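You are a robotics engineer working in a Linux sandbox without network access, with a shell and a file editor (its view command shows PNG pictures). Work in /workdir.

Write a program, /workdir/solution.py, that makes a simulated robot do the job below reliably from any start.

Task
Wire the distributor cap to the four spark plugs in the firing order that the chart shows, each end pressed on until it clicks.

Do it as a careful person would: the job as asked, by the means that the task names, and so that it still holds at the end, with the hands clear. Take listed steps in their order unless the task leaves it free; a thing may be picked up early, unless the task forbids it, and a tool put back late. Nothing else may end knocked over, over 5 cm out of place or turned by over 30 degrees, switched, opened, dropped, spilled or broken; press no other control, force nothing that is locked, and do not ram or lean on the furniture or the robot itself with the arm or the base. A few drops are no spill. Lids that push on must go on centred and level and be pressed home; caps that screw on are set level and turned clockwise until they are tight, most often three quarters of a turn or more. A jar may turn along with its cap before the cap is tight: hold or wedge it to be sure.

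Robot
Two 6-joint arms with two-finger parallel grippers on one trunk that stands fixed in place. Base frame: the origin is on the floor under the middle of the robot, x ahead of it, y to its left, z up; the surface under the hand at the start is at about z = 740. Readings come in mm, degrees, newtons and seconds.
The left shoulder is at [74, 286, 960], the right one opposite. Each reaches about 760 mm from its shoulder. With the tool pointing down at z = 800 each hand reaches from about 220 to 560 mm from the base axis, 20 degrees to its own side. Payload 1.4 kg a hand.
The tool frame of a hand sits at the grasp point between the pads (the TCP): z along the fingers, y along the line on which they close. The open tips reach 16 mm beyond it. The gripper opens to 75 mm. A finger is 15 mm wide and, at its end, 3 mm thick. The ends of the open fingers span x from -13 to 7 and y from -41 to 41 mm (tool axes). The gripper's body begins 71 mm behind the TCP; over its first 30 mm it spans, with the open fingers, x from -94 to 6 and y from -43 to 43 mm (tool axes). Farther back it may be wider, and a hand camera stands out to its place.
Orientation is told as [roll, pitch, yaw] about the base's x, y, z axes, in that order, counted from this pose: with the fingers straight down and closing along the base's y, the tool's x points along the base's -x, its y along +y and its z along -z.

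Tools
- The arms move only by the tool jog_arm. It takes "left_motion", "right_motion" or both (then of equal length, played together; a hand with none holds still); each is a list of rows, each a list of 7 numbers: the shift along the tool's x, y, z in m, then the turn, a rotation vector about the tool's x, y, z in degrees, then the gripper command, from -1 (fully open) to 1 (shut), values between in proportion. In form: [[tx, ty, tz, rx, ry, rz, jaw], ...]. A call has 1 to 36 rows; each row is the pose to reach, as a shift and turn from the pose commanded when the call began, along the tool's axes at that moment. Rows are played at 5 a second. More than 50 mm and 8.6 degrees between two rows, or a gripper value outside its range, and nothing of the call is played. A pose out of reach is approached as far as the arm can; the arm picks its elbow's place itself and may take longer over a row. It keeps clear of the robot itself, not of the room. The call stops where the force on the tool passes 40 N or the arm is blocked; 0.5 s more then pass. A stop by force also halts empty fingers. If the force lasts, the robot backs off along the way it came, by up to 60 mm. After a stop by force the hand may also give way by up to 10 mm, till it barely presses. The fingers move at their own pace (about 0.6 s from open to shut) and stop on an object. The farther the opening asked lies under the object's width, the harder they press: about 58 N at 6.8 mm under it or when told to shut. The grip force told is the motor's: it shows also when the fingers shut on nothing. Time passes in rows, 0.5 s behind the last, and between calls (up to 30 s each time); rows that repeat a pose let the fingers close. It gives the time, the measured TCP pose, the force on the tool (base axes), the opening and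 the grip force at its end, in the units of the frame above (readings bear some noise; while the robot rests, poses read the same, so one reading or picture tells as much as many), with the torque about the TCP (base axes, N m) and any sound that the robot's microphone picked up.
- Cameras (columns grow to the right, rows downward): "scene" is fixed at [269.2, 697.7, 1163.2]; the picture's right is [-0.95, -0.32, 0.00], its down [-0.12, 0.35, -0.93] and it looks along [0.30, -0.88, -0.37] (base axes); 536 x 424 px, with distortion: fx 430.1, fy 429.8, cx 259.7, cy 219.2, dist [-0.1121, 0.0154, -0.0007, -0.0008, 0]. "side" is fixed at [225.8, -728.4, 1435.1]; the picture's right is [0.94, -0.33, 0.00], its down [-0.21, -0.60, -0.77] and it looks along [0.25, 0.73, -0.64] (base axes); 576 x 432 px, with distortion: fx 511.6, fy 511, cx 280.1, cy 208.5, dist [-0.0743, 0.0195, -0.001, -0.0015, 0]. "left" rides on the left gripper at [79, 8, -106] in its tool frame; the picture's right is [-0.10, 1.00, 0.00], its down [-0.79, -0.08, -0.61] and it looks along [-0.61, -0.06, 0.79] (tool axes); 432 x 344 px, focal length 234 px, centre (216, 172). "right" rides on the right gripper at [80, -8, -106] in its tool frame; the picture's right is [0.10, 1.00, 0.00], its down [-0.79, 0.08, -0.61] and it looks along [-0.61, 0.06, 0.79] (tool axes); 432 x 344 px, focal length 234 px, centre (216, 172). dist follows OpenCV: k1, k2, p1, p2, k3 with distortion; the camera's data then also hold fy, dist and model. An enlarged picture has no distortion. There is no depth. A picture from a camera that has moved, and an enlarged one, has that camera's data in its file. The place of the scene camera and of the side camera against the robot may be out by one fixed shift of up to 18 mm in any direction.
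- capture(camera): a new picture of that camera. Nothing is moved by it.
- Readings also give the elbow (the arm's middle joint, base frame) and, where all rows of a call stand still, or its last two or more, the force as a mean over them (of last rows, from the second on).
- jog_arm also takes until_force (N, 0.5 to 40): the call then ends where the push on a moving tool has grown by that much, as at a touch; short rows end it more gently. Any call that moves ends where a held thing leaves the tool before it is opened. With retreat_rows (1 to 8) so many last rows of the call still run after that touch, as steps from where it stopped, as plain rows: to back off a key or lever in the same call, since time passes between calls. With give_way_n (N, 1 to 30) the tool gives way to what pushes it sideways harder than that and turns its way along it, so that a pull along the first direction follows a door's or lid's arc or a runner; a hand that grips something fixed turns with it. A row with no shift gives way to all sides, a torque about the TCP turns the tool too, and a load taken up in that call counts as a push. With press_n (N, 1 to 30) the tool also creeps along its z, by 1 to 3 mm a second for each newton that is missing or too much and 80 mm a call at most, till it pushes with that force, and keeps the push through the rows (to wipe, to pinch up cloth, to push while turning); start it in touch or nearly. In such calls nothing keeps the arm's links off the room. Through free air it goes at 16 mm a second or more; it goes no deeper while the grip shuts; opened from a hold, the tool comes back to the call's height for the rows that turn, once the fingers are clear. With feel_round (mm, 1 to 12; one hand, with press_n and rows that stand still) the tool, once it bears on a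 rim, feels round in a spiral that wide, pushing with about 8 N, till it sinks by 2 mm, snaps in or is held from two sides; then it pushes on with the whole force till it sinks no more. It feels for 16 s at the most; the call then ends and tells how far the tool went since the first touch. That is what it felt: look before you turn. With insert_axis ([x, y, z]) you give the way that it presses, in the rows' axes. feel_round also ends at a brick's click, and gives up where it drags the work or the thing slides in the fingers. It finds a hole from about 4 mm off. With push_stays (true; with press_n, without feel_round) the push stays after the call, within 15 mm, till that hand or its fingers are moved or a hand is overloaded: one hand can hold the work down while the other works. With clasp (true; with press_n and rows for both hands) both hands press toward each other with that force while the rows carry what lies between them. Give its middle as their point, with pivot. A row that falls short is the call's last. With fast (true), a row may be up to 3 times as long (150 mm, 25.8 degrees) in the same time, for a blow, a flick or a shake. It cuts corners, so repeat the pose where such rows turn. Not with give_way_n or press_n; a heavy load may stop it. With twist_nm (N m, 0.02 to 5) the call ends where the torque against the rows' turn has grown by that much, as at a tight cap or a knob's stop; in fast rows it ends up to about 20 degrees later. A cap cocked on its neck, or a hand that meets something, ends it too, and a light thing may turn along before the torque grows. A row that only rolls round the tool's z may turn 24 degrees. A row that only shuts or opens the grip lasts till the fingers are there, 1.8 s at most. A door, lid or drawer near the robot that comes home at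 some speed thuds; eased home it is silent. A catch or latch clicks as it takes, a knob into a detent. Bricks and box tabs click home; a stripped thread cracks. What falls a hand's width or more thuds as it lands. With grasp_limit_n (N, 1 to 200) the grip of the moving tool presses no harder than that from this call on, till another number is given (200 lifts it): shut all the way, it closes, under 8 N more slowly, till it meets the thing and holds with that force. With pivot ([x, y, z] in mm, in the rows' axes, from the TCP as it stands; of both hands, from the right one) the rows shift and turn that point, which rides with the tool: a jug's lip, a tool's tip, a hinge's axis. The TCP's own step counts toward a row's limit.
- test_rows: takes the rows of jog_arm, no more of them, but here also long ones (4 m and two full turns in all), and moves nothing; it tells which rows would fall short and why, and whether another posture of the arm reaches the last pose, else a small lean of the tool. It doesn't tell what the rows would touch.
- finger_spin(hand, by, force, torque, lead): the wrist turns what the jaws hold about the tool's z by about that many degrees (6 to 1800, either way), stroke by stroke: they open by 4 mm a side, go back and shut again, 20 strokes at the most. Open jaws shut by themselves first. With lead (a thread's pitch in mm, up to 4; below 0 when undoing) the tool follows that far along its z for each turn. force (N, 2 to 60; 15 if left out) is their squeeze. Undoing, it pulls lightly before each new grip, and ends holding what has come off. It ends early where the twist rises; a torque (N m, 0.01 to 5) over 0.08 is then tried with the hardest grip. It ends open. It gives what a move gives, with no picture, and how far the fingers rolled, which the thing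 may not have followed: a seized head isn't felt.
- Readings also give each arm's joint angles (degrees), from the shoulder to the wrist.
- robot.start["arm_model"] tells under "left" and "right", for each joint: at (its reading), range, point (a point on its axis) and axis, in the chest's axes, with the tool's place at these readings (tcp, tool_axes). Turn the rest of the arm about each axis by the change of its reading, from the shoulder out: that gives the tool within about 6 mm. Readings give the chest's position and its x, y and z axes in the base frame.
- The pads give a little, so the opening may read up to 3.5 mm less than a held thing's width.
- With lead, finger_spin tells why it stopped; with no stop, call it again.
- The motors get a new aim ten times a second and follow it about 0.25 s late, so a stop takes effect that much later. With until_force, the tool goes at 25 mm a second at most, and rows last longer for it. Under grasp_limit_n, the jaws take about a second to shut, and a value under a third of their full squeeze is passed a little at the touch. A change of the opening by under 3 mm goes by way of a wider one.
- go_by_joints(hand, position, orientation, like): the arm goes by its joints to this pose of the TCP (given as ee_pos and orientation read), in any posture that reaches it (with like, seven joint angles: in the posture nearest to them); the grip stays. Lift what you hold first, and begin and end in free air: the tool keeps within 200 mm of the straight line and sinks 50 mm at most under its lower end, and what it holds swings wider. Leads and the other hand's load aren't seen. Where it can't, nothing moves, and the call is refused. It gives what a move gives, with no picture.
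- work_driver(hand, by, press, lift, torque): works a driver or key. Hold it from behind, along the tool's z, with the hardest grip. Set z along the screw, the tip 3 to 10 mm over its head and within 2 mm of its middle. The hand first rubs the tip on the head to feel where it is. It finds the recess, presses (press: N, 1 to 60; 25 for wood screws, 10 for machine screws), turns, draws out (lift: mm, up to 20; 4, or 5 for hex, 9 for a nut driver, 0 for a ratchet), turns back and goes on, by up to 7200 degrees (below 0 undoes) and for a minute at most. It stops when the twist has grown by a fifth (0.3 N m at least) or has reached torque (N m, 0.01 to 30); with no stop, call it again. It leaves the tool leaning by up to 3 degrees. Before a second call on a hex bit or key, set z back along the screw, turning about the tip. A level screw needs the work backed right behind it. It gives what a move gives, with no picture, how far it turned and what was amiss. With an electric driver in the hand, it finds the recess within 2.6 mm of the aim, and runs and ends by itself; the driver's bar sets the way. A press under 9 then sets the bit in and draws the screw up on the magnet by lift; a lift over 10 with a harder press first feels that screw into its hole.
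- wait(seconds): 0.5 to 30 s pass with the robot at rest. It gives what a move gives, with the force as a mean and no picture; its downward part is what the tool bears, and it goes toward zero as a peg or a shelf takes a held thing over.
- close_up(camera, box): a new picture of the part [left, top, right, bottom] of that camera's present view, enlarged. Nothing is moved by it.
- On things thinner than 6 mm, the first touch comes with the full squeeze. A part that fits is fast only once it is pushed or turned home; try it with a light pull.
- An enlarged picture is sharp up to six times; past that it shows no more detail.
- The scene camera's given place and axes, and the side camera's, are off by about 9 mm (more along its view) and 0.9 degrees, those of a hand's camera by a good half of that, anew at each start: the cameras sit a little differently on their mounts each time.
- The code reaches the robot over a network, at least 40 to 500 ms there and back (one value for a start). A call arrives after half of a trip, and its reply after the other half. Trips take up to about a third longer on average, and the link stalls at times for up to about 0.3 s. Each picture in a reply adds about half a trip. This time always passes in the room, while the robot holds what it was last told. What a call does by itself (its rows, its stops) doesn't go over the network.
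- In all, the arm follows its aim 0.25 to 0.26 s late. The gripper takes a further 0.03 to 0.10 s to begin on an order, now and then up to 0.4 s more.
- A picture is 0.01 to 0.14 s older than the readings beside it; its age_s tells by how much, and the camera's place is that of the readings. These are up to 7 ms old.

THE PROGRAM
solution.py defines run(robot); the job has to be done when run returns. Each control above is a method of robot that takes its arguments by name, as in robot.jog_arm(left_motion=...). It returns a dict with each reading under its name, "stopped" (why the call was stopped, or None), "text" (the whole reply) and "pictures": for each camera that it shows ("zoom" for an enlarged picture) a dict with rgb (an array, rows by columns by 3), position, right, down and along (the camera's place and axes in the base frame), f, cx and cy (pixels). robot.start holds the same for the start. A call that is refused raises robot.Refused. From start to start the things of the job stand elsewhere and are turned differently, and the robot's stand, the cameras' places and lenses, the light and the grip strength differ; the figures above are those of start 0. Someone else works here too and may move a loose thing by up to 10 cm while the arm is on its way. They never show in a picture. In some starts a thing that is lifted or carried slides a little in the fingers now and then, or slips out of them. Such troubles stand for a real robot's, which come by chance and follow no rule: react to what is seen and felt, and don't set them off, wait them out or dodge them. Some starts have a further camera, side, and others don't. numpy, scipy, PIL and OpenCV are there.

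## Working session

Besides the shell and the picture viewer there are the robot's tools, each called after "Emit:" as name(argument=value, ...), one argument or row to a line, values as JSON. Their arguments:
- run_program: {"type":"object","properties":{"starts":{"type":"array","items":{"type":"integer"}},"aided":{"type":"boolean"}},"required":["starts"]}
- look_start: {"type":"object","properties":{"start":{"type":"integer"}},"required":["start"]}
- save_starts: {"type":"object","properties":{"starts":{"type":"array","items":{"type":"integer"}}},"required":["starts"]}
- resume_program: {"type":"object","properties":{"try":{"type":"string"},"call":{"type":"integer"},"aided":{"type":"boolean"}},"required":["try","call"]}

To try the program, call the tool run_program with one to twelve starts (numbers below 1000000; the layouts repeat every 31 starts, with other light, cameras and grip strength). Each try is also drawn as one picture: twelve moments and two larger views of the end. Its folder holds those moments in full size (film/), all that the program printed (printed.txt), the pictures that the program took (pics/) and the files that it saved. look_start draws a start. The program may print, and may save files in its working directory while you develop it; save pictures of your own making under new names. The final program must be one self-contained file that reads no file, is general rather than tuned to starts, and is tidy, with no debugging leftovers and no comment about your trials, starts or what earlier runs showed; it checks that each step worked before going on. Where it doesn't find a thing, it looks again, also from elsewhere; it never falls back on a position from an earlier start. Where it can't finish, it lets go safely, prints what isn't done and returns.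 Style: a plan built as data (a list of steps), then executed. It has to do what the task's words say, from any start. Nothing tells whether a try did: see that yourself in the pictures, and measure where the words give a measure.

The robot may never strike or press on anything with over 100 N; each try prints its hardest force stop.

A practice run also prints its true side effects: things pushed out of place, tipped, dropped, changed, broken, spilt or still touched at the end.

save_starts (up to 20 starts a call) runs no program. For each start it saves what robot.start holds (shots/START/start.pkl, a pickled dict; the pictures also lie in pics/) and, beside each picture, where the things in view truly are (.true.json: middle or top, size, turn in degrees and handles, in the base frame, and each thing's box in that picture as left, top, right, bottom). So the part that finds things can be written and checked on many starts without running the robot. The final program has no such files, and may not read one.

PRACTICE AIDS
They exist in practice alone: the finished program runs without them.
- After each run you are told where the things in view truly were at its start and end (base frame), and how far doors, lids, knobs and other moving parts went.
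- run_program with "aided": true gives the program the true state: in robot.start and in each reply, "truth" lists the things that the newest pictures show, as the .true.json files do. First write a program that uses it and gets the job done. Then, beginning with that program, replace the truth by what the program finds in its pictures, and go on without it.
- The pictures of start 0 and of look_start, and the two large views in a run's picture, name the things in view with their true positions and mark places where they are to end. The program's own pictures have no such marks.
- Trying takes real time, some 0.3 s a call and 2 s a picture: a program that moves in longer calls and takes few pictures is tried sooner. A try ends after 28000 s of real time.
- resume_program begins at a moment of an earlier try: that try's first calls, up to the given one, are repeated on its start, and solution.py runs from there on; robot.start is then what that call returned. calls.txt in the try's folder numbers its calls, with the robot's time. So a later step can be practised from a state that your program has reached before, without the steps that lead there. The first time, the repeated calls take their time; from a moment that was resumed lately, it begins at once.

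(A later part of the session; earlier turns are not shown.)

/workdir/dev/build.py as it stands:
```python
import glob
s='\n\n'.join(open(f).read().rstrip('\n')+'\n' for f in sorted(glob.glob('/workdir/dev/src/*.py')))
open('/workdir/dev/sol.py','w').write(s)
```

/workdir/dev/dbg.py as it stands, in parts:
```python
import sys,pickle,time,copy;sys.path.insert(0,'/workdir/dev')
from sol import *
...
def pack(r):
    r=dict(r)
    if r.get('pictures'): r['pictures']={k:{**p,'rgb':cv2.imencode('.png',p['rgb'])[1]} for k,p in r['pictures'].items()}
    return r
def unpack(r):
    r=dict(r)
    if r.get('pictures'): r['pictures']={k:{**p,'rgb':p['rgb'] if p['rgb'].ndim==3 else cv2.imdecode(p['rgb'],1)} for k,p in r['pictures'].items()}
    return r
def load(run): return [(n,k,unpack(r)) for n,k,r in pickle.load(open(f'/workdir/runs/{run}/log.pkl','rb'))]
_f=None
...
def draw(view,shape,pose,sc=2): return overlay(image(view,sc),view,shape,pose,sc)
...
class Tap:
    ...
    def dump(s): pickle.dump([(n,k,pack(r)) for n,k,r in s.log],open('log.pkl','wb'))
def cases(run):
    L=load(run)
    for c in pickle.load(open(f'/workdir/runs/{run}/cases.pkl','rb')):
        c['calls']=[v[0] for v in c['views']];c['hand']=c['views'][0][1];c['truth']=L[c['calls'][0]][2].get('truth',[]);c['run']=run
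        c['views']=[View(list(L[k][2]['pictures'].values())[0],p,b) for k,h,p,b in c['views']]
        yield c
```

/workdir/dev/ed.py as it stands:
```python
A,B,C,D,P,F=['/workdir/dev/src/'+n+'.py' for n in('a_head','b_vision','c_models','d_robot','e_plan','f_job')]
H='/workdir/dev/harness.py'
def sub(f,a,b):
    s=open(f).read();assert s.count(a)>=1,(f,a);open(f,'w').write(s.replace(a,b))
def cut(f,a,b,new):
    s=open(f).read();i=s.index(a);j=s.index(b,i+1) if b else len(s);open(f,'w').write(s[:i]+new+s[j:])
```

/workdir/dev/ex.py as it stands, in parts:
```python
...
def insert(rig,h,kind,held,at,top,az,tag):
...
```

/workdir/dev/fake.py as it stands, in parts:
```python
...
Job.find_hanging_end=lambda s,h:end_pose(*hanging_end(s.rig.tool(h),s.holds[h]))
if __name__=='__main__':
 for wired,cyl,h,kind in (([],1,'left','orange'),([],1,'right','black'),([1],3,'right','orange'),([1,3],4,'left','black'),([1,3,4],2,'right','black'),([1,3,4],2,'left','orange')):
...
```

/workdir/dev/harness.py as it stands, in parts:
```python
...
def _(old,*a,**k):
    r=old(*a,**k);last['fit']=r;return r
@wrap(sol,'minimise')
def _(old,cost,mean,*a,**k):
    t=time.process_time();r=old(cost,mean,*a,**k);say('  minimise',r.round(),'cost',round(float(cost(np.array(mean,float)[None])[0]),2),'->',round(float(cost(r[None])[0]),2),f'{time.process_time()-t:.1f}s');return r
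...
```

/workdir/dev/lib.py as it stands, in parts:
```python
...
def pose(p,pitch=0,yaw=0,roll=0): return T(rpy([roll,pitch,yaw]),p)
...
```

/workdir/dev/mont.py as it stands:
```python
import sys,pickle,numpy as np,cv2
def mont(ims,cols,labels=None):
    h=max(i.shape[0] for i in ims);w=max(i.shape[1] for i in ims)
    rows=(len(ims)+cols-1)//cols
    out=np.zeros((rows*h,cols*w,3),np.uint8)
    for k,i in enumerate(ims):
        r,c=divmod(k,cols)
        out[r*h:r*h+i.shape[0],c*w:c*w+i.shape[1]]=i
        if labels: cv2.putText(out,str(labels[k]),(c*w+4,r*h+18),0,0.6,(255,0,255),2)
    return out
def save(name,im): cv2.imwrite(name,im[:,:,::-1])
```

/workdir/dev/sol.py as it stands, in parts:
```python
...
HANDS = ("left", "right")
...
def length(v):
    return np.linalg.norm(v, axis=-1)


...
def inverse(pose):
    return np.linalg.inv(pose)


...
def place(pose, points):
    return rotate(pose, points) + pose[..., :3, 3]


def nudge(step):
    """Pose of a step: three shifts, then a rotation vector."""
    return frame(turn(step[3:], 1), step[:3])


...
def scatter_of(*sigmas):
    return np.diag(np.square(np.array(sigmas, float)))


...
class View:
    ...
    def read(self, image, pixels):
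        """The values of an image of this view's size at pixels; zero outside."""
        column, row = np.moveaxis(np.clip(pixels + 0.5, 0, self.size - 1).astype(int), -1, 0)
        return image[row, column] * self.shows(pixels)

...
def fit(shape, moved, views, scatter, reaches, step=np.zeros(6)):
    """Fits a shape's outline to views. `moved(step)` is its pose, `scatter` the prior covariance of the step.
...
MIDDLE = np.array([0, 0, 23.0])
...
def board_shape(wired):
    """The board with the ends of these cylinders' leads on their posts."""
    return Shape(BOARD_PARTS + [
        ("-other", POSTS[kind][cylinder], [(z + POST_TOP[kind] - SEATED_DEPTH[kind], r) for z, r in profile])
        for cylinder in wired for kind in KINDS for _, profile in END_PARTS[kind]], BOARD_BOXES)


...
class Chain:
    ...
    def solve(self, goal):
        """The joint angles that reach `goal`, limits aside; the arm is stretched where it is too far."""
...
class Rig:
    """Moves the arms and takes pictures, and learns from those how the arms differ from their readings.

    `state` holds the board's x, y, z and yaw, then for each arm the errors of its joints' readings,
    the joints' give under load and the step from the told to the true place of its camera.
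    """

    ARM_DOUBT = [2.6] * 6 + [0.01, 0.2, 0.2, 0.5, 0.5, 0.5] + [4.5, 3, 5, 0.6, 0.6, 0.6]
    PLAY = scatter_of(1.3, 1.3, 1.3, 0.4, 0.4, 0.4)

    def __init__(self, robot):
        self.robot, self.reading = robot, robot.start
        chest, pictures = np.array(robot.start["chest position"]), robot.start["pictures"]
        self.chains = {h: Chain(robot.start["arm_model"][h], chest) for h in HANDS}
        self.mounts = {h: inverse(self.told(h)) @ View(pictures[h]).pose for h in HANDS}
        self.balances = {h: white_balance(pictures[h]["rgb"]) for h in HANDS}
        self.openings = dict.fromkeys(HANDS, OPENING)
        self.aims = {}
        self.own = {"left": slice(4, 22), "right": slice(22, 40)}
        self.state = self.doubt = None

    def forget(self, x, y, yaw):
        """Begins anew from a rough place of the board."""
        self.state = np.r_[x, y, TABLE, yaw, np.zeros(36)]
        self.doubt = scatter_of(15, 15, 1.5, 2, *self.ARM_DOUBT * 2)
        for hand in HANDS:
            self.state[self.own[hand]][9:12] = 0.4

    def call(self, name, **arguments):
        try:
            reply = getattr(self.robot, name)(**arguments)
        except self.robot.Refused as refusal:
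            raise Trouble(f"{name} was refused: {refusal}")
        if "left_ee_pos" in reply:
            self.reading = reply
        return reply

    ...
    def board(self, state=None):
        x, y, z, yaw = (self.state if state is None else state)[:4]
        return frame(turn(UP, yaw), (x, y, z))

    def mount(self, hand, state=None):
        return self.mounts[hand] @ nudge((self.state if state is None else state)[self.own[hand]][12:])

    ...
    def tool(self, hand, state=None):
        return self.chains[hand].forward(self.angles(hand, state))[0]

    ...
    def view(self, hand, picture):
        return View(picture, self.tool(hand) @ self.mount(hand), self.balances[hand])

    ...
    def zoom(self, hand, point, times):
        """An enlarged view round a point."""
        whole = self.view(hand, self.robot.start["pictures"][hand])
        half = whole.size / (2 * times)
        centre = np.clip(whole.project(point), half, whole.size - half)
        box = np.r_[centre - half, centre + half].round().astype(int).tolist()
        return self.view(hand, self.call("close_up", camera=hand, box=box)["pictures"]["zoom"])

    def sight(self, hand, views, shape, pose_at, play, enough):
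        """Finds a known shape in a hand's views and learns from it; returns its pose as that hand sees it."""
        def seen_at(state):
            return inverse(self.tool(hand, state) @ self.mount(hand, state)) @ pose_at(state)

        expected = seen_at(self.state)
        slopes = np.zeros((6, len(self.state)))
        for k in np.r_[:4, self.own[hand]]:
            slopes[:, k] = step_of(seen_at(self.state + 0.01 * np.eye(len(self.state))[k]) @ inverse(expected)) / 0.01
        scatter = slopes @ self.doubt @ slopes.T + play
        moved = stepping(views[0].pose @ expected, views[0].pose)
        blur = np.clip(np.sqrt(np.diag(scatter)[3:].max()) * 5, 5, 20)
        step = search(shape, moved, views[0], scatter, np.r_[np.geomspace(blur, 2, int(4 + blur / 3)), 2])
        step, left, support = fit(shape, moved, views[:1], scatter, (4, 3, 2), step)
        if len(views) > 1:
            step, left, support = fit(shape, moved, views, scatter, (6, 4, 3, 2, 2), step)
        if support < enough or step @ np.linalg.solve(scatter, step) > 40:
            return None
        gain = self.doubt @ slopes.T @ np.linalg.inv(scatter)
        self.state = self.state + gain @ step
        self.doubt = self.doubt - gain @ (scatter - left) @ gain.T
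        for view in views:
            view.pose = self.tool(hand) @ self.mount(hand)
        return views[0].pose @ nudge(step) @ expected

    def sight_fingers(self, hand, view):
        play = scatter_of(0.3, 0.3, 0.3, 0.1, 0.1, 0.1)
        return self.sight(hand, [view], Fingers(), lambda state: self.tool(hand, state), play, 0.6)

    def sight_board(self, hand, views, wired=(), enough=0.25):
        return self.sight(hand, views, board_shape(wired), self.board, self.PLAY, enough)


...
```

```bash
cd /workdir && export OMP_NUM_THREADS=1 && cat > dev/t35.py <<'E'
# replays every board sighting of logged runs; error of the held end's place over the board against the truth
import sys;sys.path.insert(0,'/workdir/dev')
from dbg import *
import glob,os
def prep(run):
    f=f'/workdir/dev/cache/{run}.pkl'
    if os.path.exists(f):return pickle.load(open(f,'rb'))
    L=pickle.load(open(f'/workdir/runs/{run}/log.pkl','rb'));N=open(f'/workdir/runs/{run}/notes.txt').read().split('\n')
    C={c['views'][0][0]:c for c in pickle.load(open(f'/workdir/runs/{run}/cases.pkl','rb')) if c['who']=='line_up'}
    out=[];wired=[];rough=None;cnt={}
    for l in N:
        m=re.match(r'\[(\d+)\]\s+rough \[(.*?)\]',l)
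        if m:rough=[float(x) for x in m[2].split()]
        m=re.match(r'\[(\d+)\] == let_go \((\d)',l)
        if m and int(m[2]) not in wired:wired.append(int(m[2]))
        m=re.match(r'\[(\d+)\]\s+sight (\w+) (\w+) (\w+) ([\d.]+)',l)
        if m:
            k=int(m[1]);ks=[k-1,k] if L[k][0]=='close_up' else [k]
            key=(len(wired),m[2],len(ks));cnt[key]=cnt.get(key,0)+1
            if len(ks)==2 and cnt[key]>3:continue
            rd=next(L[j][2] for j in range(k,-1,-1) if 'left_ee_pos' in L[j][2]);c=C.get(k)
            out.append(dict(k=k,hand=m[2],what=m[3],old=float(m[5]),wired=list(wired),reading={a:b for a,b in rd.items() if a not in('pictures','truth','arm_model')},pics=[list(L[j][2]['pictures'].values())[0] for j in ks],
                 end=None if c is None else inverse(c['views'][0][2])@c['found'],kind=c and c['kind'],truth=[t for j in ks for t in L[j][2].get('truth',[])]))
    r=(L[0][2],rough,out);os.makedirs('/workdir/dev/cache',exist_ok=True);pickle.dump(r,open(f,'wb'));return r
def dec(p):return {**p,'rgb':p['rgb'] if p['rgb'].ndim==3 else cv2.imdecode(p['rgb'],1)}
last={}
of=sol.fit
def ff(*a,**k):
    r=of(*a,**k);last['fit']=r;return r
sol.fit=ff
def replay(run,show=None):
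    st,rough,S=prep(run)
    class R:start=unpack(st)
    rig=Rig(R());rig.forget(*rough);o=np.array([min((451.5,501.5,551.5),key=lambda x:abs(x-rough[0])),-65 if rough[1]>-110 else -165,740]);res=[];seen={}
    for s in S:
        rig.reading=s['reading'];h=s['hand'];views=[rig.view(h,dec(p)) for p in s['pics']]
        if s['what']=='Fingers':rig.sight_fingers(h,views[0]);continue
        b=rig.sight_board(h,views,s['wired']);su=getattr(rig,'support',last['fit'][2]);err=np.nan*np.ones(3)
        if b is not None:seen[h]=b
        if s['end'] is not None:
            p=place(inverse(seen.get(h,rig.board()))@views[0].pose@s['end'],MIDDLE);T=[np.array(t['centre'])-o for t in s['truth'] if t['name'].startswith(s['kind'])]
            if T:err=p-min(T,key=lambda t:length(t-p))
        res.append((s['k'],h,len(views),su,b is not None,err,s['kind'],len(s['wired'])))
        if show is not None and s['k'] in show[0]:show[1].extend(draw(v,board_shape(s['wired']),b if b is not None else rig.board(),1) for v in views)
    return res
if __name__=='__main__':
    allr={}
    for run in [os.path.basename(d) for a in sys.argv[2:] for d in sorted(glob.glob('/workdir/runs/'+a))]:
        t=time.time();r=allr[run]=replay(run);o=f'{run:12} '+' '.join(f'{x[3]*100:2.0f}' for x in r if x[2]==1)
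        for h in HANDS:
            q=[x for x in r if x[2]==2 and x[1]==h];e=np.array([length(x[5][:2]) for x in q]);su=np.array([x[3] for x in q])
            o+=f' | {h[0]} sup {np.median(su):.2f} min {su.min():.2f} err {np.nanmedian(e):.1f} max {np.nanmax(e):.1f}'
        print(o,f'{(time.time()-t)/len(r):.1f}s',flush=True)
    pickle.dump(allr,open(f'/workdir/dev/cache/res_{sys.argv[1]}.pkl','wb'))
    e=np.array([length(x[5][:2]) for r in allr.values() for x in r if x[2]==2]);e=e[np.isfinite(e)];print('err pct 50/90/97',np.percentile(e,[50,90,97]),'>3:',(e>3).mean().round(3))
E
time timeout 570 python3 dev/t35.py base '024_*' '023_*'
```

```text
024_start22  79 71 87 74 62 67 | l sup 0.57 min 0.48 err 2.3 max 4.4 | r sup 0.65 min 0.57 err 1.2 max 6.3 0.5s
024_start30  42 62 81 47 39 40 | l sup 0.33 min 0.14 err 10.8 max 12.8 | r sup 0.63 min 0.49 err 1.3 max 1.8 0.4s
024_start39  80 68 85 80 76 | l sup 0.60 min 0.51 err 0.8 max 1.9 | r sup 0.68 min 0.52 err 1.2 max 2.4 0.5s
024_start44  46 61 79 72 68 76 | l sup 0.56 min 0.41 err 1.3 max 2.6 | r sup 0.67 min 0.50 err 1.0 max 2.0 0.5s
024_start46  81 70 85 77 61 71 | l sup 0.59 min 0.46 err 1.6 max 2.8 | r sup 0.74 min 0.57 err 0.9 max 2.0 0.4s
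024_start47  52 38 64 72 71 81 | l sup 0.62 min 0.52 err 1.1 max 3.2 | r sup 0.47 min 0.29 err 5.0 max 11.6 0.5s
024_start48  48 60 81 47 58 66 | l sup 0.53 min 0.45 err 0.9 max 2.3 | r sup 0.59 min 0.48 err 1.1 max 1.7 0.4s
024_start53  42 57 69 50 45 52 | l sup 0.28 min 0.16 err 6.3 max 8.4 | r sup 0.63 min 0.60 err 1.1 max 3.0 0.5s
024_start54  52 69 79 76 66 81 | l sup 0.58 min 0.52 err 1.0 max 2.9 | r sup 0.63 min 0.44 err 1.2 max 1.9 0.5s
024_start55  80 71 81 78 64 77 | l sup 0.56 min 0.46 err 1.2 max 2.2 | r sup 0.64 min 0.52 err 0.7 max 2.2 0.5s
024_start59  80 70 84 72 66 71 | l sup 0.57 min 0.40 err 1.0 max 2.1 | r sup 0.64 min 0.51 err 1.2 max 2.1 0.5s
024_start60  81 70 84 75 67 70 | l sup 0.57 min 0.54 err 1.7 max 2.6 | r sup 0.79 min 0.75 err 1.0 max 1.1 0.4s
023_start1   84 64 85 49 51 67 | l sup 0.63 min 0.51 err 2.2 max 4.2 | r sup 0.70 min 0.60 err 1.2 max 3.5 0.5s
023_start10  81 67 85 78 69 77 | l sup 0.57 min 0.46 err 1.0 max 3.4 | r sup 0.65 min 0.56 err 1.2 max 2.9 0.5s
023_start11  59 63 81 77 63 80 | l sup 0.63 min 0.56 err 1.1 max 2.7 | r sup 0.72 min 0.61 err 1.0 max 1.9 0.5s
023_start12  75 65 84 79 68 78 | l sup 0.61 min 0.49 err 2.0 max 2.2 | r sup 0.62 min 0.52 err 1.0 max 2.6 0.5s
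023_start13  80 70 81 77 69 79 | l sup 0.56 min 0.54 err 1.3 max 2.3 | r sup 0.65 min 0.53 err 0.6 max 1.5 0.5s
023_start17  84 69 83 76 65 77 | l sup 0.57 min 0.46 err 1.0 max 1.9 | r sup 0.60 min 0.54 err 1.2 max 2.1 0.5s
023_start18  83 63 81 79 70 79 | l sup 0.55 min 0.50 err 1.2 max 2.3 | r sup 0.60 min 0.48 err 1.5 max 2.7 0.5s
023_start22  80 70 86 74 62 65 | l sup 0.52 min 0.49 err 2.6 max 4.7 | r sup 0.65 min 0.54 err 0.7 max 1.4 0.5s
023_start23  79 68 79 42 53 73 | l sup 0.56 min 0.28 err 2.2 max 5.5 | r sup 0.65 min 0.42 err 1.1 max 1.5 0.5s
023_start28  47 64 87 70 59 66 | l sup 0.47 min 0.41 err 1.6 max 3.3 | r sup 0.61 min 0.49 err 0.6 max 4.8 0.4s
023_start29  45 62 82 44 55 66 | l sup 0.52 min 0.44 err 1.0 max 1.8 | r sup 0.62 min 0.60 err 1.3 max 3.3 0.5s
023_start6   80 63 85 40 56 37 | l sup 0.42 min 0.26 err 3.6 max 6.0 | r sup 0.71 min 0.58 err 1.6 max 2.3 0.5s
err pct 50/90/97 [1.2 3.2 6.2] >3: 0.106
real	4m15.058s
user	4m9.561s
sys	0m2.034s
```

```bash
cd /workdir && export OMP_NUM_THREADS=1 && cat > dev/t36.py <<'E'
import sys;sys.path.insert(0,'/workdir/dev')
from t35 import *
cases=[]
os_=sol.search
def grab(shape,moved,view,scatter,blurs):
    if isinstance(shape,Shape):cases.append((shape,moved,view,scatter,blurs));raise StopIteration
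    return os_(shape,moved,view,scatter,blurs)
sol.search=grab
for run in [os.path.basename(d) for a in ('024_*','023_*') for d in sorted(glob.glob('/workdir/runs/'+a))]:
    st,rough,S=prep(run)
    class R:start=unpack(st)
    for h in HANDS:
        rig=Rig(R());rig.forget(*rough)
        for s in S:
            if s['hand']!=h:continue
            rig.reading=s['reading'];views=[rig.view(h,dec(p)) for p in s['pics']]
            if s['what']=='Fingers':rig.sight_fingers(h,views[0]);continue
            try:rig.sight_board(h,views)
            except StopIteration:break
sol.search=os_
def rep(name,f):
    t=time.time();r=np.array([f(*c) for c in cases]);print(name,'bad',(r<.65).sum(),'of',len(r),'median',np.median(r).round(2),f'{(time.time()-t)/len(r):.2f}s',np.flatnonzero(r<.65).tolist(),flush=True);return r
if __name__=='__main__':
  steps={id(c[2]):os_(*c) for c in cases}
  print(cases[0][4])
  for reaches in ((4,3,2),(8,6,4,3,2),(14,10,8,6,4,3,2),(20,14,10,8,6,4,3,2)):
    rep(str(reaches),lambda sh,mv,v,sc,bl:of(sh,mv,[v],sc,reaches,steps[id(v)])[2])
  rep('slow search',lambda sh,mv,v,sc,bl:of(sh,mv,[v],sc,(4,3,2),os_(sh,mv,v,sc,np.r_[np.geomspace(bl[0],2,24),2]))[2])
  rep('less blur',lambda sh,mv,v,sc,bl:of(sh,mv,[v],sc,(4,3,2),os_(sh,mv,v,sc,np.r_[np.geomspace(8,2,12),2]))[2])
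E
time timeout 570 python3 dev/t36.py
```

```text
[20.  15.5 12.   9.3  7.2  5.6  4.3  3.3  2.6  2.   2. ]
(4, 3, 2) bad 18 of 48 median 0.75 0.06s [2, 3, 6, 7, 10, 11, 12, 13, 14, 15, 17, 24, 29, 40, 42, 43, 45, 46]
(8, 6, 4, 3, 2) bad 8 of 48 median 0.77 0.09s [2, 11, 12, 14, 17, 24, 42, 43]
(14, 10, 8, 6, 4, 3, 2) bad 0 of 48 median 0.78 0.13s []
(20, 14, 10, 8, 6, 4, 3, 2) bad 0 of 48 median 0.78 0.15s []
slow search bad 13 of 48 median 0.76 0.89s [2, 3, 10, 11, 14, 15, 17, 23, 24, 42, 43, 45, 46]
less blur bad 19 of 48 median 0.75 0.52s [2, 3, 7, 10, 11, 12, 13, 14, 15, 17, 23, 24, 29, 40, 42, 43, 44, 45, 46]
real	1m55.283s
user	1m51.332s
sys	0m3.021s
```

```bash
cd /workdir && export OMP_NUM_THREADS=1 && python3 - <<'E'
import sys;sys.path.insert(0,'dev')
from ed import *
sub(D,'''        step, left, support = fit(shape, moved, views[:1], scatter, (4, 3, 2), step)
''','''        step, left, support = max((fit(shape, moved, views[:1], scatter, reaches, step)
                                   for reaches in ((4, 3, 2), (16, 12, 9, 6, 4, 3, 2))), key=lambda found: found[2])
''')
sub('dev/t35.py',"    r=of(*a,**k);last['fit']=r;return r","""    r=of(*a,**k)
    if not(len(a[4])==7 and last['fit'][2]>r[2]):last['fit']=r
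    return r""")
sub(H,"    r=old(*a,**k);last['fit']=r;return r","""    r=old(*a,**k)
    if not(len(a[4])==7 and last['fit'][2]>r[2]):last['fit']=r
    return r""")
E
python3 dev/build.py; time timeout 570 python3 dev/t35.py wide '024_*' '023_*'
```

```text
024_start22  79 71 87 74 62 67 | l sup 0.58 min 0.49 err 2.3 max 4.4 | r sup 0.65 min 0.57 err 1.2 max 6.3 0.7s
024_start30  71 64 83 75 57 72 | l sup 0.54 min 0.52 err 1.3 max 1.9 | r sup 0.63 min 0.49 err 1.0 max 1.7 0.6s
024_start39  80 68 85 80 76 | l sup 0.60 min 0.51 err 0.8 max 1.9 | r sup 0.68 min 0.51 err 1.1 max 2.4 0.7s
024_start44  79 63 80 72 69 76 | l sup 0.56 min 0.41 err 1.1 max 2.7 | r sup 0.67 min 0.49 err 0.9 max 1.6 0.7s
024_start46  82 69 86 78 61 71 | l sup 0.60 min 0.51 err 1.7 max 2.8 | r sup 0.74 min 0.59 err 0.9 max 2.0 0.7s
024_start47  82 71 82 72 71 81 | l sup 0.62 min 0.53 err 1.0 max 2.9 | r sup 0.72 min 0.58 err 0.9 max 1.8 0.7s
024_start48  80 61 81 75 64 75 | l sup 0.53 min 0.46 err 0.9 max 2.3 | r sup 0.61 min 0.48 err 1.0 max 1.6 0.6s
024_start53  74 62 84 74 64 74 | l sup 0.61 min 0.58 err 0.9 max 1.1 | r sup 0.65 min 0.60 err 1.2 max 2.5 0.6s
024_start54  78 69 79 76 65 81 | l sup 0.60 min 0.52 err 1.1 max 2.8 | r sup 0.63 min 0.43 err 1.3 max 1.9 0.7s
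024_start55  80 72 82 79 64 77 | l sup 0.56 min 0.46 err 1.2 max 2.1 | r sup 0.64 min 0.52 err 0.7 max 2.2 0.6s
024_start59  80 70 84 72 66 71 | l sup 0.58 min 0.39 err 1.0 max 2.0 | r sup 0.65 min 0.51 err 1.2 max 2.1 0.6s
024_start60  81 70 85 75 67 71 | l sup 0.57 min 0.54 err 1.7 max 2.6 | r sup 0.79 min 0.75 err 1.0 max 1.1 0.5s
023_start1   84 64 85 75 65 75 | l sup 0.66 min 0.56 err 1.9 max 3.5 | r sup 0.70 min 0.60 err 1.2 max 3.5 0.7s
023_start10  81 67 85 78 69 77 | l sup 0.57 min 0.46 err 1.0 max 3.2 | r sup 0.65 min 0.56 err 1.2 max 2.9 0.6s
023_start11  83 71 84 77 63 80 | l sup 0.63 min 0.56 err 1.0 max 2.7 | r sup 0.71 min 0.60 err 0.9 max 1.5 0.7s
023_start12  75 65 85 79 68 78 | l sup 0.63 min 0.49 err 1.4 max 2.1 | r sup 0.62 min 0.52 err 1.0 max 2.6 0.6s
023_start13  80 69 81 77 69 80 | l sup 0.56 min 0.53 err 1.3 max 2.5 | r sup 0.66 min 0.52 err 0.6 max 1.5 0.6s
023_start17  84 69 83 76 65 77 | l sup 0.57 min 0.46 err 1.0 max 1.9 | r sup 0.60 min 0.54 err 1.2 max 2.1 0.6s
023_start18  84 63 81 79 70 79 | l sup 0.55 min 0.44 err 1.2 max 2.3 | r sup 0.60 min 0.49 err 1.5 max 2.6 0.6s
023_start22  80 70 86 74 62 65 | l sup 0.52 min 0.49 err 2.6 max 4.7 | r sup 0.65 min 0.54 err 0.7 max 1.4 0.5s
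023_start23  79 68 79 73 65 82 | l sup 0.56 min 0.40 err 1.4 max 5.4 | r sup 0.64 min 0.42 err 1.1 max 1.5 0.6s
023_start28  77 64 87 70 59 67 | l sup 0.48 min 0.41 err 1.8 max 3.5 | r sup 0.61 min 0.50 err 0.6 max 5.3 0.6s
023_start29  76 63 84 76 69 76 | l sup 0.57 min 0.45 err 1.0 max 1.2 | r sup 0.62 min 0.60 err 1.1 max 3.3 0.6s
023_start6   80 64 85 67 57 70 | l sup 0.56 min 0.42 err 1.6 max 3.7 | r sup 0.71 min 0.56 err 1.6 max 2.2 0.6s
err pct 50/90/97 [1.1 2.5 3.5] >3: 0.052
real	5m31.093s
user	5m22.793s
sys	0m3.224s
```

```bash
cd /workdir && export OMP_NUM_THREADS=1 && python3 - <<'E'
import sys;sys.path.insert(0,'dev')
from ed import *
sub(D,'''        self.doubt = scatter_of(15, 15, 1.5, 2, *self.ARM_DOUBT * 2)
''','''        self.doubt = self.FIRST_DOUBT
''')
sub(D,'''    PLAY = scatter''','''    FIRST_DOUBT = scatter_of(15, 15, 1.5, 2, *ARM_DOUBT * 2)
    PLAY = scatter''')
cut(D,"        if support < enough or step","    def sight_fingers",'''        board = None
        if support > enough and step @ np.linalg.solve(scatter, step) < 40:
            gain = self.doubt @ slopes.T @ np.linalg.inv(scatter)
            self.state = self.state + gain @ step
            self.doubt = self.doubt - gain @ (scatter - left) @ gain.T
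            for view in views:
                view.pose = self.tool(hand) @ self.mount(hand)
            board = views[0].pose @ nudge(step) @ expected
        if board is None or support < 0.4:
            self.doubt = self.doubt + 0.1 * self.FIRST_DOUBT
        return board

'''.replace('board','pose'))
sub(D,'''"""Finds a known shape in a hand's views and learns from it; returns its pose as that hand sees it."""''','''"""Finds a known shape in a hand's views and learns from it; returns its pose as that hand sees it.

        A poor fit casts doubt on what was learnt before, so that the next search is wider.
        """''')
E
python3 dev/build.py; cat > dev/t37.py <<'E'
import sys;sys.path.insert(0,'/workdir/dev')
from t35 import *
f2=sol.fit
def f3(shape,moved,views,scatter,reaches,*a):
    if len(reaches)==7 and len(sys._getframe(2).f_locals['views'])==1:return f2(shape,moved,views,scatter,(4,3,2),*a)
    return f2(shape,moved,views,scatter,reaches,*a)
sol.fit=f3
for run in ('024_start30','024_start53','024_start47','023_start6'):
    r=replay(run);print(run,' '.join(f"{x[1][0]}{x[3]*100:.0f}/{length(x[5][:2]):.0f}" for x in r))
E
time python3 dev/t37.py
```

```text
024_start30 r42/nan r62/nan r81/nan l47/nan l39/nan l62/nan r76/1 l55/2 r70/1 r70/2 l51/1 l51/1 l60/3 r57/1 l62/1 l54/2 r49/2 r51/0
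024_start53 r42/nan r57/nan r69/nan l50/nan l45/nan l52/nan r63/3 l34/9 r72/1 l40/5 l42/5 l38/nan l47/nan l53/nan r65/1 r60/1 r65/1
024_start47 r52/nan r38/nan r80/nan l73/nan l71/nan l81/nan r63/2 l66/1 r72/1 r74/2 l63/1 l69/2 r74/0 l64/1 r67/1 l59/2 r70/1 l58/3 r68/0 r68/1 l53/1 r56/2 r57/2 l60/1
023_start6 r80/nan r63/nan r85/nan l40/nan l56/nan l37/nan r81/2 l64/4 r84/2 l57/3 r76/2 l48/3 l54/3 r66/1 l59/1 l62/1 r61/1 l56/1 r72/1 l58/3 r65/1 r75/2 l50/1 r56/2 l54/3 l42/1
real	0m46.129s
user	0m45.147s
sys	0m0.557s
```

```bash
cd /workdir && ls dev && wc -l dev/src/*.py && cat dev/src/a_head.py
```

```text
__pycache__
arch.py
ba0.py
bias.py
bm.py
boards.pkl
body.pkl
build.py
cache
cal.pkl
core.py
dbg.py
dm.py
ed.py
ex.py
exp010.py
exp013.py
exp014.py
fake.py
harness.py
lib.py
mont.py
n.sh
par.json
pr.py
raw.py
refine.py
show.py
snap.py
sol.py
sol_old.py
solution_debug.py
src
src_017
src_020
src_021
src_022
src_023
src_old
st.py
surv.pkl
t1.py
t10.py
t11.py
t12.py
t13.py
t14.py
t15.py
t16.py
t17.py
t18.py
t19.py
t2.py
t20.py
t21.py
t22.py
t23.py
t24.py
t25.py
t26.py
t27.py
t28.py
t29.py
t3.py
t30.py
t31.py
t32.py
t33.py
t34.py
t35.py
t36.py
t37.py
t4.py
t5.py
t6.py
t7.py
t8.py
t9.py
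tr.py
  112 dev/src/a_head.py
  248 dev/src/b_vision.py
  210 dev/src/c_models.py
  257 dev/src/d_robot.py
  213 dev/src/e_plan.py
  528 dev/src/f_job.py
 1568 total
"""Wires a distributor cap to four spark plugs, with both hands and by the hands' cameras.

One hand lifts a lead by one end and the other takes the hanging end. Both carry the lead over
the board, and each lines its end up with its post and presses until the end is heard to snap.
Lengths are in mm, angles in degrees and forces in newtons; poses are 4 x 4 matrices.
"""
import re
from collections import Counter, namedtuple
from contextlib import suppress
from functools import partial

import cv2
import numpy as np
from scipy.optimize import linear_sum_assignment
from scipy.spatial.transform import Rotation

X_AXIS, Y_AXIS, UP = np.eye(3)
HANDS = ("left", "right")
KINDS = ("black", "orange")
OTHER = {"left": "right", "right": "left", "black": "orange", "orange": "black"}
SIDE = {"left": 1, "right": -1}
TABLE = 740.0


class Trouble(Exception):
    """A step did not work."""


# ---------------------------------------------------------------- geometry

def length(v):
    return np.linalg.norm(v, axis=-1)


def unit(v):
    return np.asarray(v, float) / np.maximum(length(v), 1e-9)[..., None]


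def dot(a, b):
    return (a * b).sum(-1)


def turn(axis, degrees):
    """Rotation matrices about an axis."""
    vectors = np.nan_to_num(np.radians(np.asarray(degrees, float))[..., None] * axis)
    return Rotation.from_rotvec(vectors.reshape(-1, 3)).as_matrix().reshape(vectors.shape + (3,))


def angle_between(a, b):
    return np.degrees(np.arccos(np.clip(dot(unit(a), unit(b)), -1, 1)))


def angle_about(axis, a, b):
    """The signed angle from a to b, seen along an axis."""
    return np.degrees(np.arctan2(dot(axis, np.cross(a, b)), dot(a, b) - dot(a, axis) * dot(b, axis)))


def heading(v):
    return angle_about(UP, X_AXIS, v)


def frame(rotation=np.eye(3), origin=(0, 0, 0)):
    pose = np.zeros(np.broadcast_shapes(np.shape(rotation)[:-2], np.shape(origin)[:-1]) + (4, 4))
    pose[..., :3, :3], pose[..., :3, 3], pose[..., 3, 3] = rotation, origin, 1
    return pose


def shift(by):
    return frame(origin=by)


def inverse(pose):
    return np.linalg.inv(pose)


def rotate(pose, vectors):
    return (pose[..., :3, :3] @ np.asarray(vectors, float)[..., None])[..., 0]


def place(pose, points):
    return rotate(pose, points) + pose[..., :3, 3]


def nudge(step):
    """Pose of a step: three shifts, then a rotation vector."""
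    return frame(turn(step[3:], 1), step[:3])


def step_of(pose):
    return np.r_[pose[:3, 3], np.degrees(Rotation.from_matrix(pose[:3, :3]).as_rotvec())]


def squared_up(columns):
    u, _, v = np.linalg.svd(np.array(columns, float).T)
    return u @ v


def tool_pose(position, pitch=0, yaw=0, roll=0):
    """Tool pose in the robot's own terms; a negative pitch points the fingers ahead."""
    return frame(turn(UP, yaw) @ turn(Y_AXIS, pitch) @ turn(X_AXIS, roll) @ np.diag([-1.0, 1, -1]), position)


def grid(*axes):
    return np.stack(np.meshgrid(*axes, indexing="ij"), -1).reshape(-1, len(axes)).astype(float)


def ramp(x, low, high):
    return np.clip((x - low) / (high - low), 0, 1)


def scatter_of(*sigmas):
    return np.diag(np.square(np.array(sigmas, float)))
```

```bash
cd /workdir && cat dev/src/e_plan.py
```

```text
# ---------------------------------------------------------------- finding room to move

# In the tool's frame: the held end and the way to the lead's other leg.
# Then by how much the middle and the axis of the hanging end were seen to differ from what HANG tells.
Hold = namedtuple("Hold", "kind end beside miss", defaults=[np.zeros((2, 3))])
# For tilts of a held end: how far ahead and how far down the other end hangs, and its own tilt.
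HANG = np.array([[0, 2, 25, 3], [18, 30, 35, 14], [38, 54, 65, 21], [64, 65, 115, 28], [91, 70, 167, 36]])
LONGEST_SPAN = 220
# The usual and the greatest slant at which an end is taken in the air.
AIR_SLANTS = {"black": (74, 80), "orange": (66, 69)}
# Where each hand usually holds a lead out to the other, in the board's frame.
MEETINGS = {"left": (-195, 270, 280), "right": (-195, 60, 280)}
# Ways to hold it out, as a bent lead may be in the taker's way: the held end's tilt and its roll about its length,
# the angle between the hands' bearings, the leniency in that angle, and by how much the taker's slant is raised.
Variant = namedtuple("Variant", "tilt roll angle leniency extra_slant")
VARIANTS = [Variant(52, 0, 100, 170, 0), Variant(52, 0, 160, 20, 4), Variant(52, 45, 100, 50, 4), Variant(52, -45, 100, 50, 4),
            Variant(68, 0, 55, 20, 4), Variant(70, 45, 140, 50, 4), Variant(70, -45, 140, 50, 4)]
# The robot's crossbeam and the arms' feet on it, in the base frame.
BODY = [((-400, -450, 795), (175, 450, 848)), ((-400, -450, 848), (120, 450, 1000))]
# Balls (x, y, z, radius) in the tool's frame that fill a finger, from its inner face, and the rest of a hand.
FINGER_BALLS = [(-3, 2, 8, 8), (-6, 2, -12, 12), (-13, 2, -34, 17), (-14, 2, -58, 20), (-46, 2, -58, 18), (-68, 10, -62, 13), (-84, 10, -64, 11)]
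HAND_BALLS = [(x, side * y, z, r) for side in (1, -1) for x, y, z, r in ((-72, 22, -88, 23), (-16, 22, -88, 23), (-85, 34, -80, 12))]
HAND_BALLS += [(-44, 0, -125, 38), (-44, 0, -166, 42), (40, 0, -112, 14)]
HOUSING = ((-94, -43, -200), (6, 43, -71))


def grip(slant, height=MIDDLE[2]):
    """The tool's pose in an end's frame: the fingers come along its x, `slant` degrees off its length."""
    return frame(turn(Y_AXIS, 180 - slant), height * UP)


def back(distance):
    return shift((0, 0, -distance))


def centred(end):
    """An end's pose in the tool's frame once the fingers have shut on it."""
    return end_pose(place(end, MIDDLE) * [1, 0, 1], unit(end[:3, 2] * [1, 0, 1]), UP)


def level(held):
    """The level frame at an end's middle whose x is the way that the end leans."""
    return frame(turn(UP, heading(held[..., :3, 2])), place(held, MIDDLE))


def hanging_end(tool, hold):
    """The middle and the axis of the free end of a lead that hangs from a tool."""
    held, beside = tool @ hold.end, rotate(tool, hold.beside)
    far, low, lean = (np.interp(angle_between(held[..., :3, 2], UP), HANG[:, 0], column)[..., None] for column in HANG.T[1:])
    middle = place(level(held), far * X_AXIS - low * UP + hold.miss[0]) + 41 * beside
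    return middle, unit(rotate(level(held), turn(Y_AXIS, lean[..., 0]) @ UP + hold.miss[1]) + 0.1 * beside)


def leg(middle, axis):
    """Points on the cable as it leaves an end and sags."""
    runs = np.arange(20.0, 141, 20)[:, None]
    middle, axis = middle[..., None, :], axis[..., None, :]
    return middle + (23 + runs) * axis - 0.003 * runs ** 2 * (UP - axis[..., 2:] * axis)


def grip_in_air(middle, axis, bearing, slant):
    return end_pose(middle, axis, turn(UP, bearing) @ X_AXIS) @ grip(slant, 22)


def minimise(cost, mean, spread, rounds=9, count=160):
    """Random search that narrows down on the lowest cost; `cost` takes many trials at once."""
    chance, best = np.random.default_rng(0), np.array(mean, float)
    for _ in range(rounds):
        trials = np.vstack([best, mean + spread * chance.standard_normal((count, len(best)))])
        costs = cost(trials)
        elite = trials[np.argsort(costs)[:count // 8]]
        best, mean, spread = elite[0], elite.mean(0), 0.3 * np.asarray(spread) + 0.7 * elite.std(0)
    return best


def distance_to(boxes, points):
    """Distance from points to the nearest of some boxes; below zero inside one."""
    boxes, points = np.array(boxes, float), points[..., None, :]
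    out = np.maximum(boxes[:, 0] - points, points - boxes[:, 1])
    return (length(np.maximum(out, 0)) + np.minimum(out.max(-1), 0)).min(-1)


class Mover:
    """Knows what the hands hold and what stands on the board, and finds ways and places that keep clear."""

    def __init__(self, rig):
        self.rig, self.holds, self.wired = rig, {}, []

    def balls(self, hand, angles, opening=None):
        """The tool's pose, and centres and radii of balls that fill the forearm, the hand and the end in it."""
        tool, joints, _ = self.rig.chains[hand].forward(angles)
        half = 9 if hand in self.holds else (opening or self.rig.openings[hand]) / 2
        own = [(x, side * (half + y), z, r) for side in (1, -1) for x, y, z, r in FINGER_BALLS]
        own += HAND_BALLS + [(79, 8 * SIDE[hand], -106, 18)]
        if hand in self.holds:
            own += [(*place(self.holds[hand].end, z * UP), 10) for z in (6, 50)]
        own = np.array(own)
        forearm = joints[..., 3:4, :] + np.linspace(0, 1, 4)[:, None] * (joints[..., 2:3, :] - joints[..., 3:4, :])
        return tool, np.concatenate([forearm, place(tool[..., None, :, :], own[:, :3])], -2), np.r_[[45] * 4, own[:, 3]]

    def distance(self, points, solids=SOLIDS, wired=None):
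        """Distance from points to the things on and by the table, the leads that are set included."""
        board = self.rig.board()
        arches = [np.array([TOWERS[cylinder], PLUGS[cylinder]]) for cylinder in (self.wired if wired is None else wired)]
        boxes = solids + [((*arch.min(0) - 15, 0), (*arch.max(0) + 15, ARCH_HEIGHT)) for arch in arches]
        return np.minimum(distance_to(boxes, place(inverse(board), points)), distance_to([BENCH], points - board[:3, 3]))

    def body_gap(self, hand, aim):
        """How far a commanded posture keeps from the robot's own body."""
        _, centres, radii = self.balls(hand, aim)
        return (distance_to(BODY, centres) - radii)[..., 4:].min(-1)

    def freedom(self, hand, angles):
        """Degrees to the nearest joint limit, or mm to the robot's body if those are fewer."""
        aim, (low, high) = self.rig.aim(hand, angles), self.rig.chains[hand].limits.T
        return np.minimum(np.minimum(aim - low, high - aim).min(-1), self.body_gap(hand, aim))

    def posture(self, hand, tool):
        """The joint angles for a tool pose, and by how many mm they fall short of it."""
        chain = self.rig.chains[hand]
        angles = chain.solve(tool)
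        return angles, length((chain.forward(angles)[0] - tool)[..., :3, 3])

    def leeway(self, hand, tool):
        """The arm's freedom at a tool pose; below zero where the pose is out of reach."""
        angles, short = self.posture(hand, tool)
        return np.where(short > 0.5, -short, self.freedom(hand, angles))

    def first_in_reach(self, hand, tools, enough=2):
        """The first of some tool poses that leaves enough leeway, else the one that leaves most."""
        return tools[np.minimum(self.leeway(hand, np.array(tools)), enough).argmax()]

    def force_for(self, hand, tool, push):
        """A force that presses down with `push`, and ahead no more than is needed to aim clear of the robot's body.

        Also tells how far the aim then keeps from that body.
        """
        forces = np.arange(13)[:, None] * (turn(UP, -20 * SIDE[hand]) @ X_AXIS) - push * UP
        gaps = self.body_gap(hand, self.rig.aim(hand, self.posture(hand, tool)[0][..., None, :], forces))
        return forces[np.minimum(gaps, 5).argmax(-1)], gaps.max(-1)

    def margins(self, postures, taking=False):
        """How well postures of the two arms keep clear, in several respects; from 1 on, all is well."""
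        found, bodies = [], {hand: self.balls(hand, angles) for hand, angles in postures.items()}
        for hand, (tool, centres, radii) in bodies.items():
            found += [self.freedom(hand, postures[hand]) / 10, (self.distance(centres) - radii).min(-1) / 25]
            if list(self.holds) == [hand]:
                held, (middle, axis) = tool @ self.holds[hand].end, hanging_end(tool, self.holds[hand])
                cable = np.concatenate([leg(place(held, MIDDLE), held[..., :3, 2]), leg(middle, axis)], -2)
                free_tool, free_centres, free_radii = bodies[OTHER[hand]]
                near = cable[..., :7, :] if taking else np.concatenate([cable, middle[..., None, :]], -2)
                found += [(self.distance(middle) - 28) / 25, (distance_to(BODY, middle) - 28) / 25,
                          distance_to([HOUSING], place(inverse(free_tool)[..., None, :, :], cable)).min(-1) / 35,
                          (length(near[..., None, :] - free_centres[..., None, :, :]) - free_radii).min((-1, -2)) / 35]
        (tool, centres, radii), (other_tool, other_centres, other_radii) = bodies.values()
        gaps = length(centres[..., None, :] - other_centres[..., None, :, :]) - radii[:, None] - other_radii
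        found.append(gaps.min((-1, -2)) / 25)
        if len(self.holds) == 2:
            found.append(1 + (LONGEST_SPAN - length((tool - other_tool)[..., :3, 3])) / 20)
        return np.stack(np.broadcast_arrays(*found), -1)

    def travel(self, goals, pace=36.0):
        """Takes tools to poses by their joints, swerving as far as is needed to keep clear."""
        starts = {hand: self.rig.angles(hand) for hand in HANDS}
        ends = {**starts, **{hand: self.posture(hand, goal)[0] for hand, goal in goals.items()}}
        wanted = np.minimum(np.minimum(self.margins(starts), self.margins(ends)), 1)

        def postures(swerves, shares):
            shares, by = shares[:, None], dict(zip(goals, np.split(swerves, len(goals), -1)))
            return {hand: starts[hand] + shares * (ends[hand] - starts[hand]) + 4 * shares * (1 - shares) * by[hand][..., None, :]
                    if hand in goals else starts[hand] for hand in HANDS}

        def cost(swerves):
            lack = np.maximum(wanted - self.margins(postures(swerves, np.linspace(0, 1, 12)[1:-1])), 0)
            return (lack ** 2).sum((-1, -2)) + (swerves ** 2).sum(-1) / 60 ** 2

        swerve = np.zeros(6 * len(goals))
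        if cost(swerve) > 0.05:
            swerve = minimise(cost, swerve, 15, count=100)

        def way(hand, shares):
            return self.rig.chains[hand].forward(postures(swerve, shares)[hand])[0]

        self.rig.follow({hand: partial(way, hand) for hand in goals}, pace)

    def meeting(self, holder, variant, near=None):
        """How to hold a lead so that the other hand can take its hanging end, the two tools' poses for that and its cost.

        A meeting is the held end's x, y and z over the board, its tilt, the holder's bearing, the angle from that
        to the taker's bearing, and the taker's slant. It keeps close to the variant, and closer still to `near`.
        """
        taker, hold = OTHER[holder], self.holds[holder]
        slant, steepest = np.add(AIR_SLANTS[OTHER[hold.kind]], variant.extra_slant)
        usual = np.r_[MEETINGS[holder], variant.tilt, np.array([-0.65, 1]) * SIDE[holder] * variant.angle, slant]

        def poses(meetings):
            axes = turn(UP, meetings[..., 4]) @ turn(Y_AXIS, meetings[..., 3]) @ turn(UP, variant.roll)
            tool = frame(axes, place(self.rig.board(), meetings[..., :3])) @ shift(-MIDDLE) @ inverse(hold.end)
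            return tool, grip_in_air(*hanging_end(tool, hold), meetings[..., 4] + meetings[..., 5], meetings[..., 6])

        def cost(meetings):
            tool, taking = poses(meetings)
            held, held_short = self.posture(holder, tool)
            taken, taken_short = self.posture(taker, np.array([taking, taking @ back(50), taking @ back(110)]))
            margins = self.margins({holder: held, taker: taken}, taking=True)
            lack = np.maximum(1.1 - margins, 0) + 4 * np.maximum(0.6 - margins, 0)
            habit = (((meetings - usual) / (150, 600, 250, 30, 250, variant.leniency, 15)) ** 2).sum(-1)
            stay = 0 if near is None else (((meetings - near) / (60, 60, 60, 12, 40, 100, 50)) ** 2).sum(-1)
            return (lack ** 2).sum((0, -1)) + held_short + taken_short.sum(0) + habit + stay + np.maximum(meetings[..., 6] - steepest, 0)

        spread = np.array([40, 70, 35, 10, 25, 25, 3.0])
        best = minimise(cost, usual, spread, 12) if near is None else minimise(cost, near, spread / 3)
        return (best, *poses(best), cost(best[None])[0])
```

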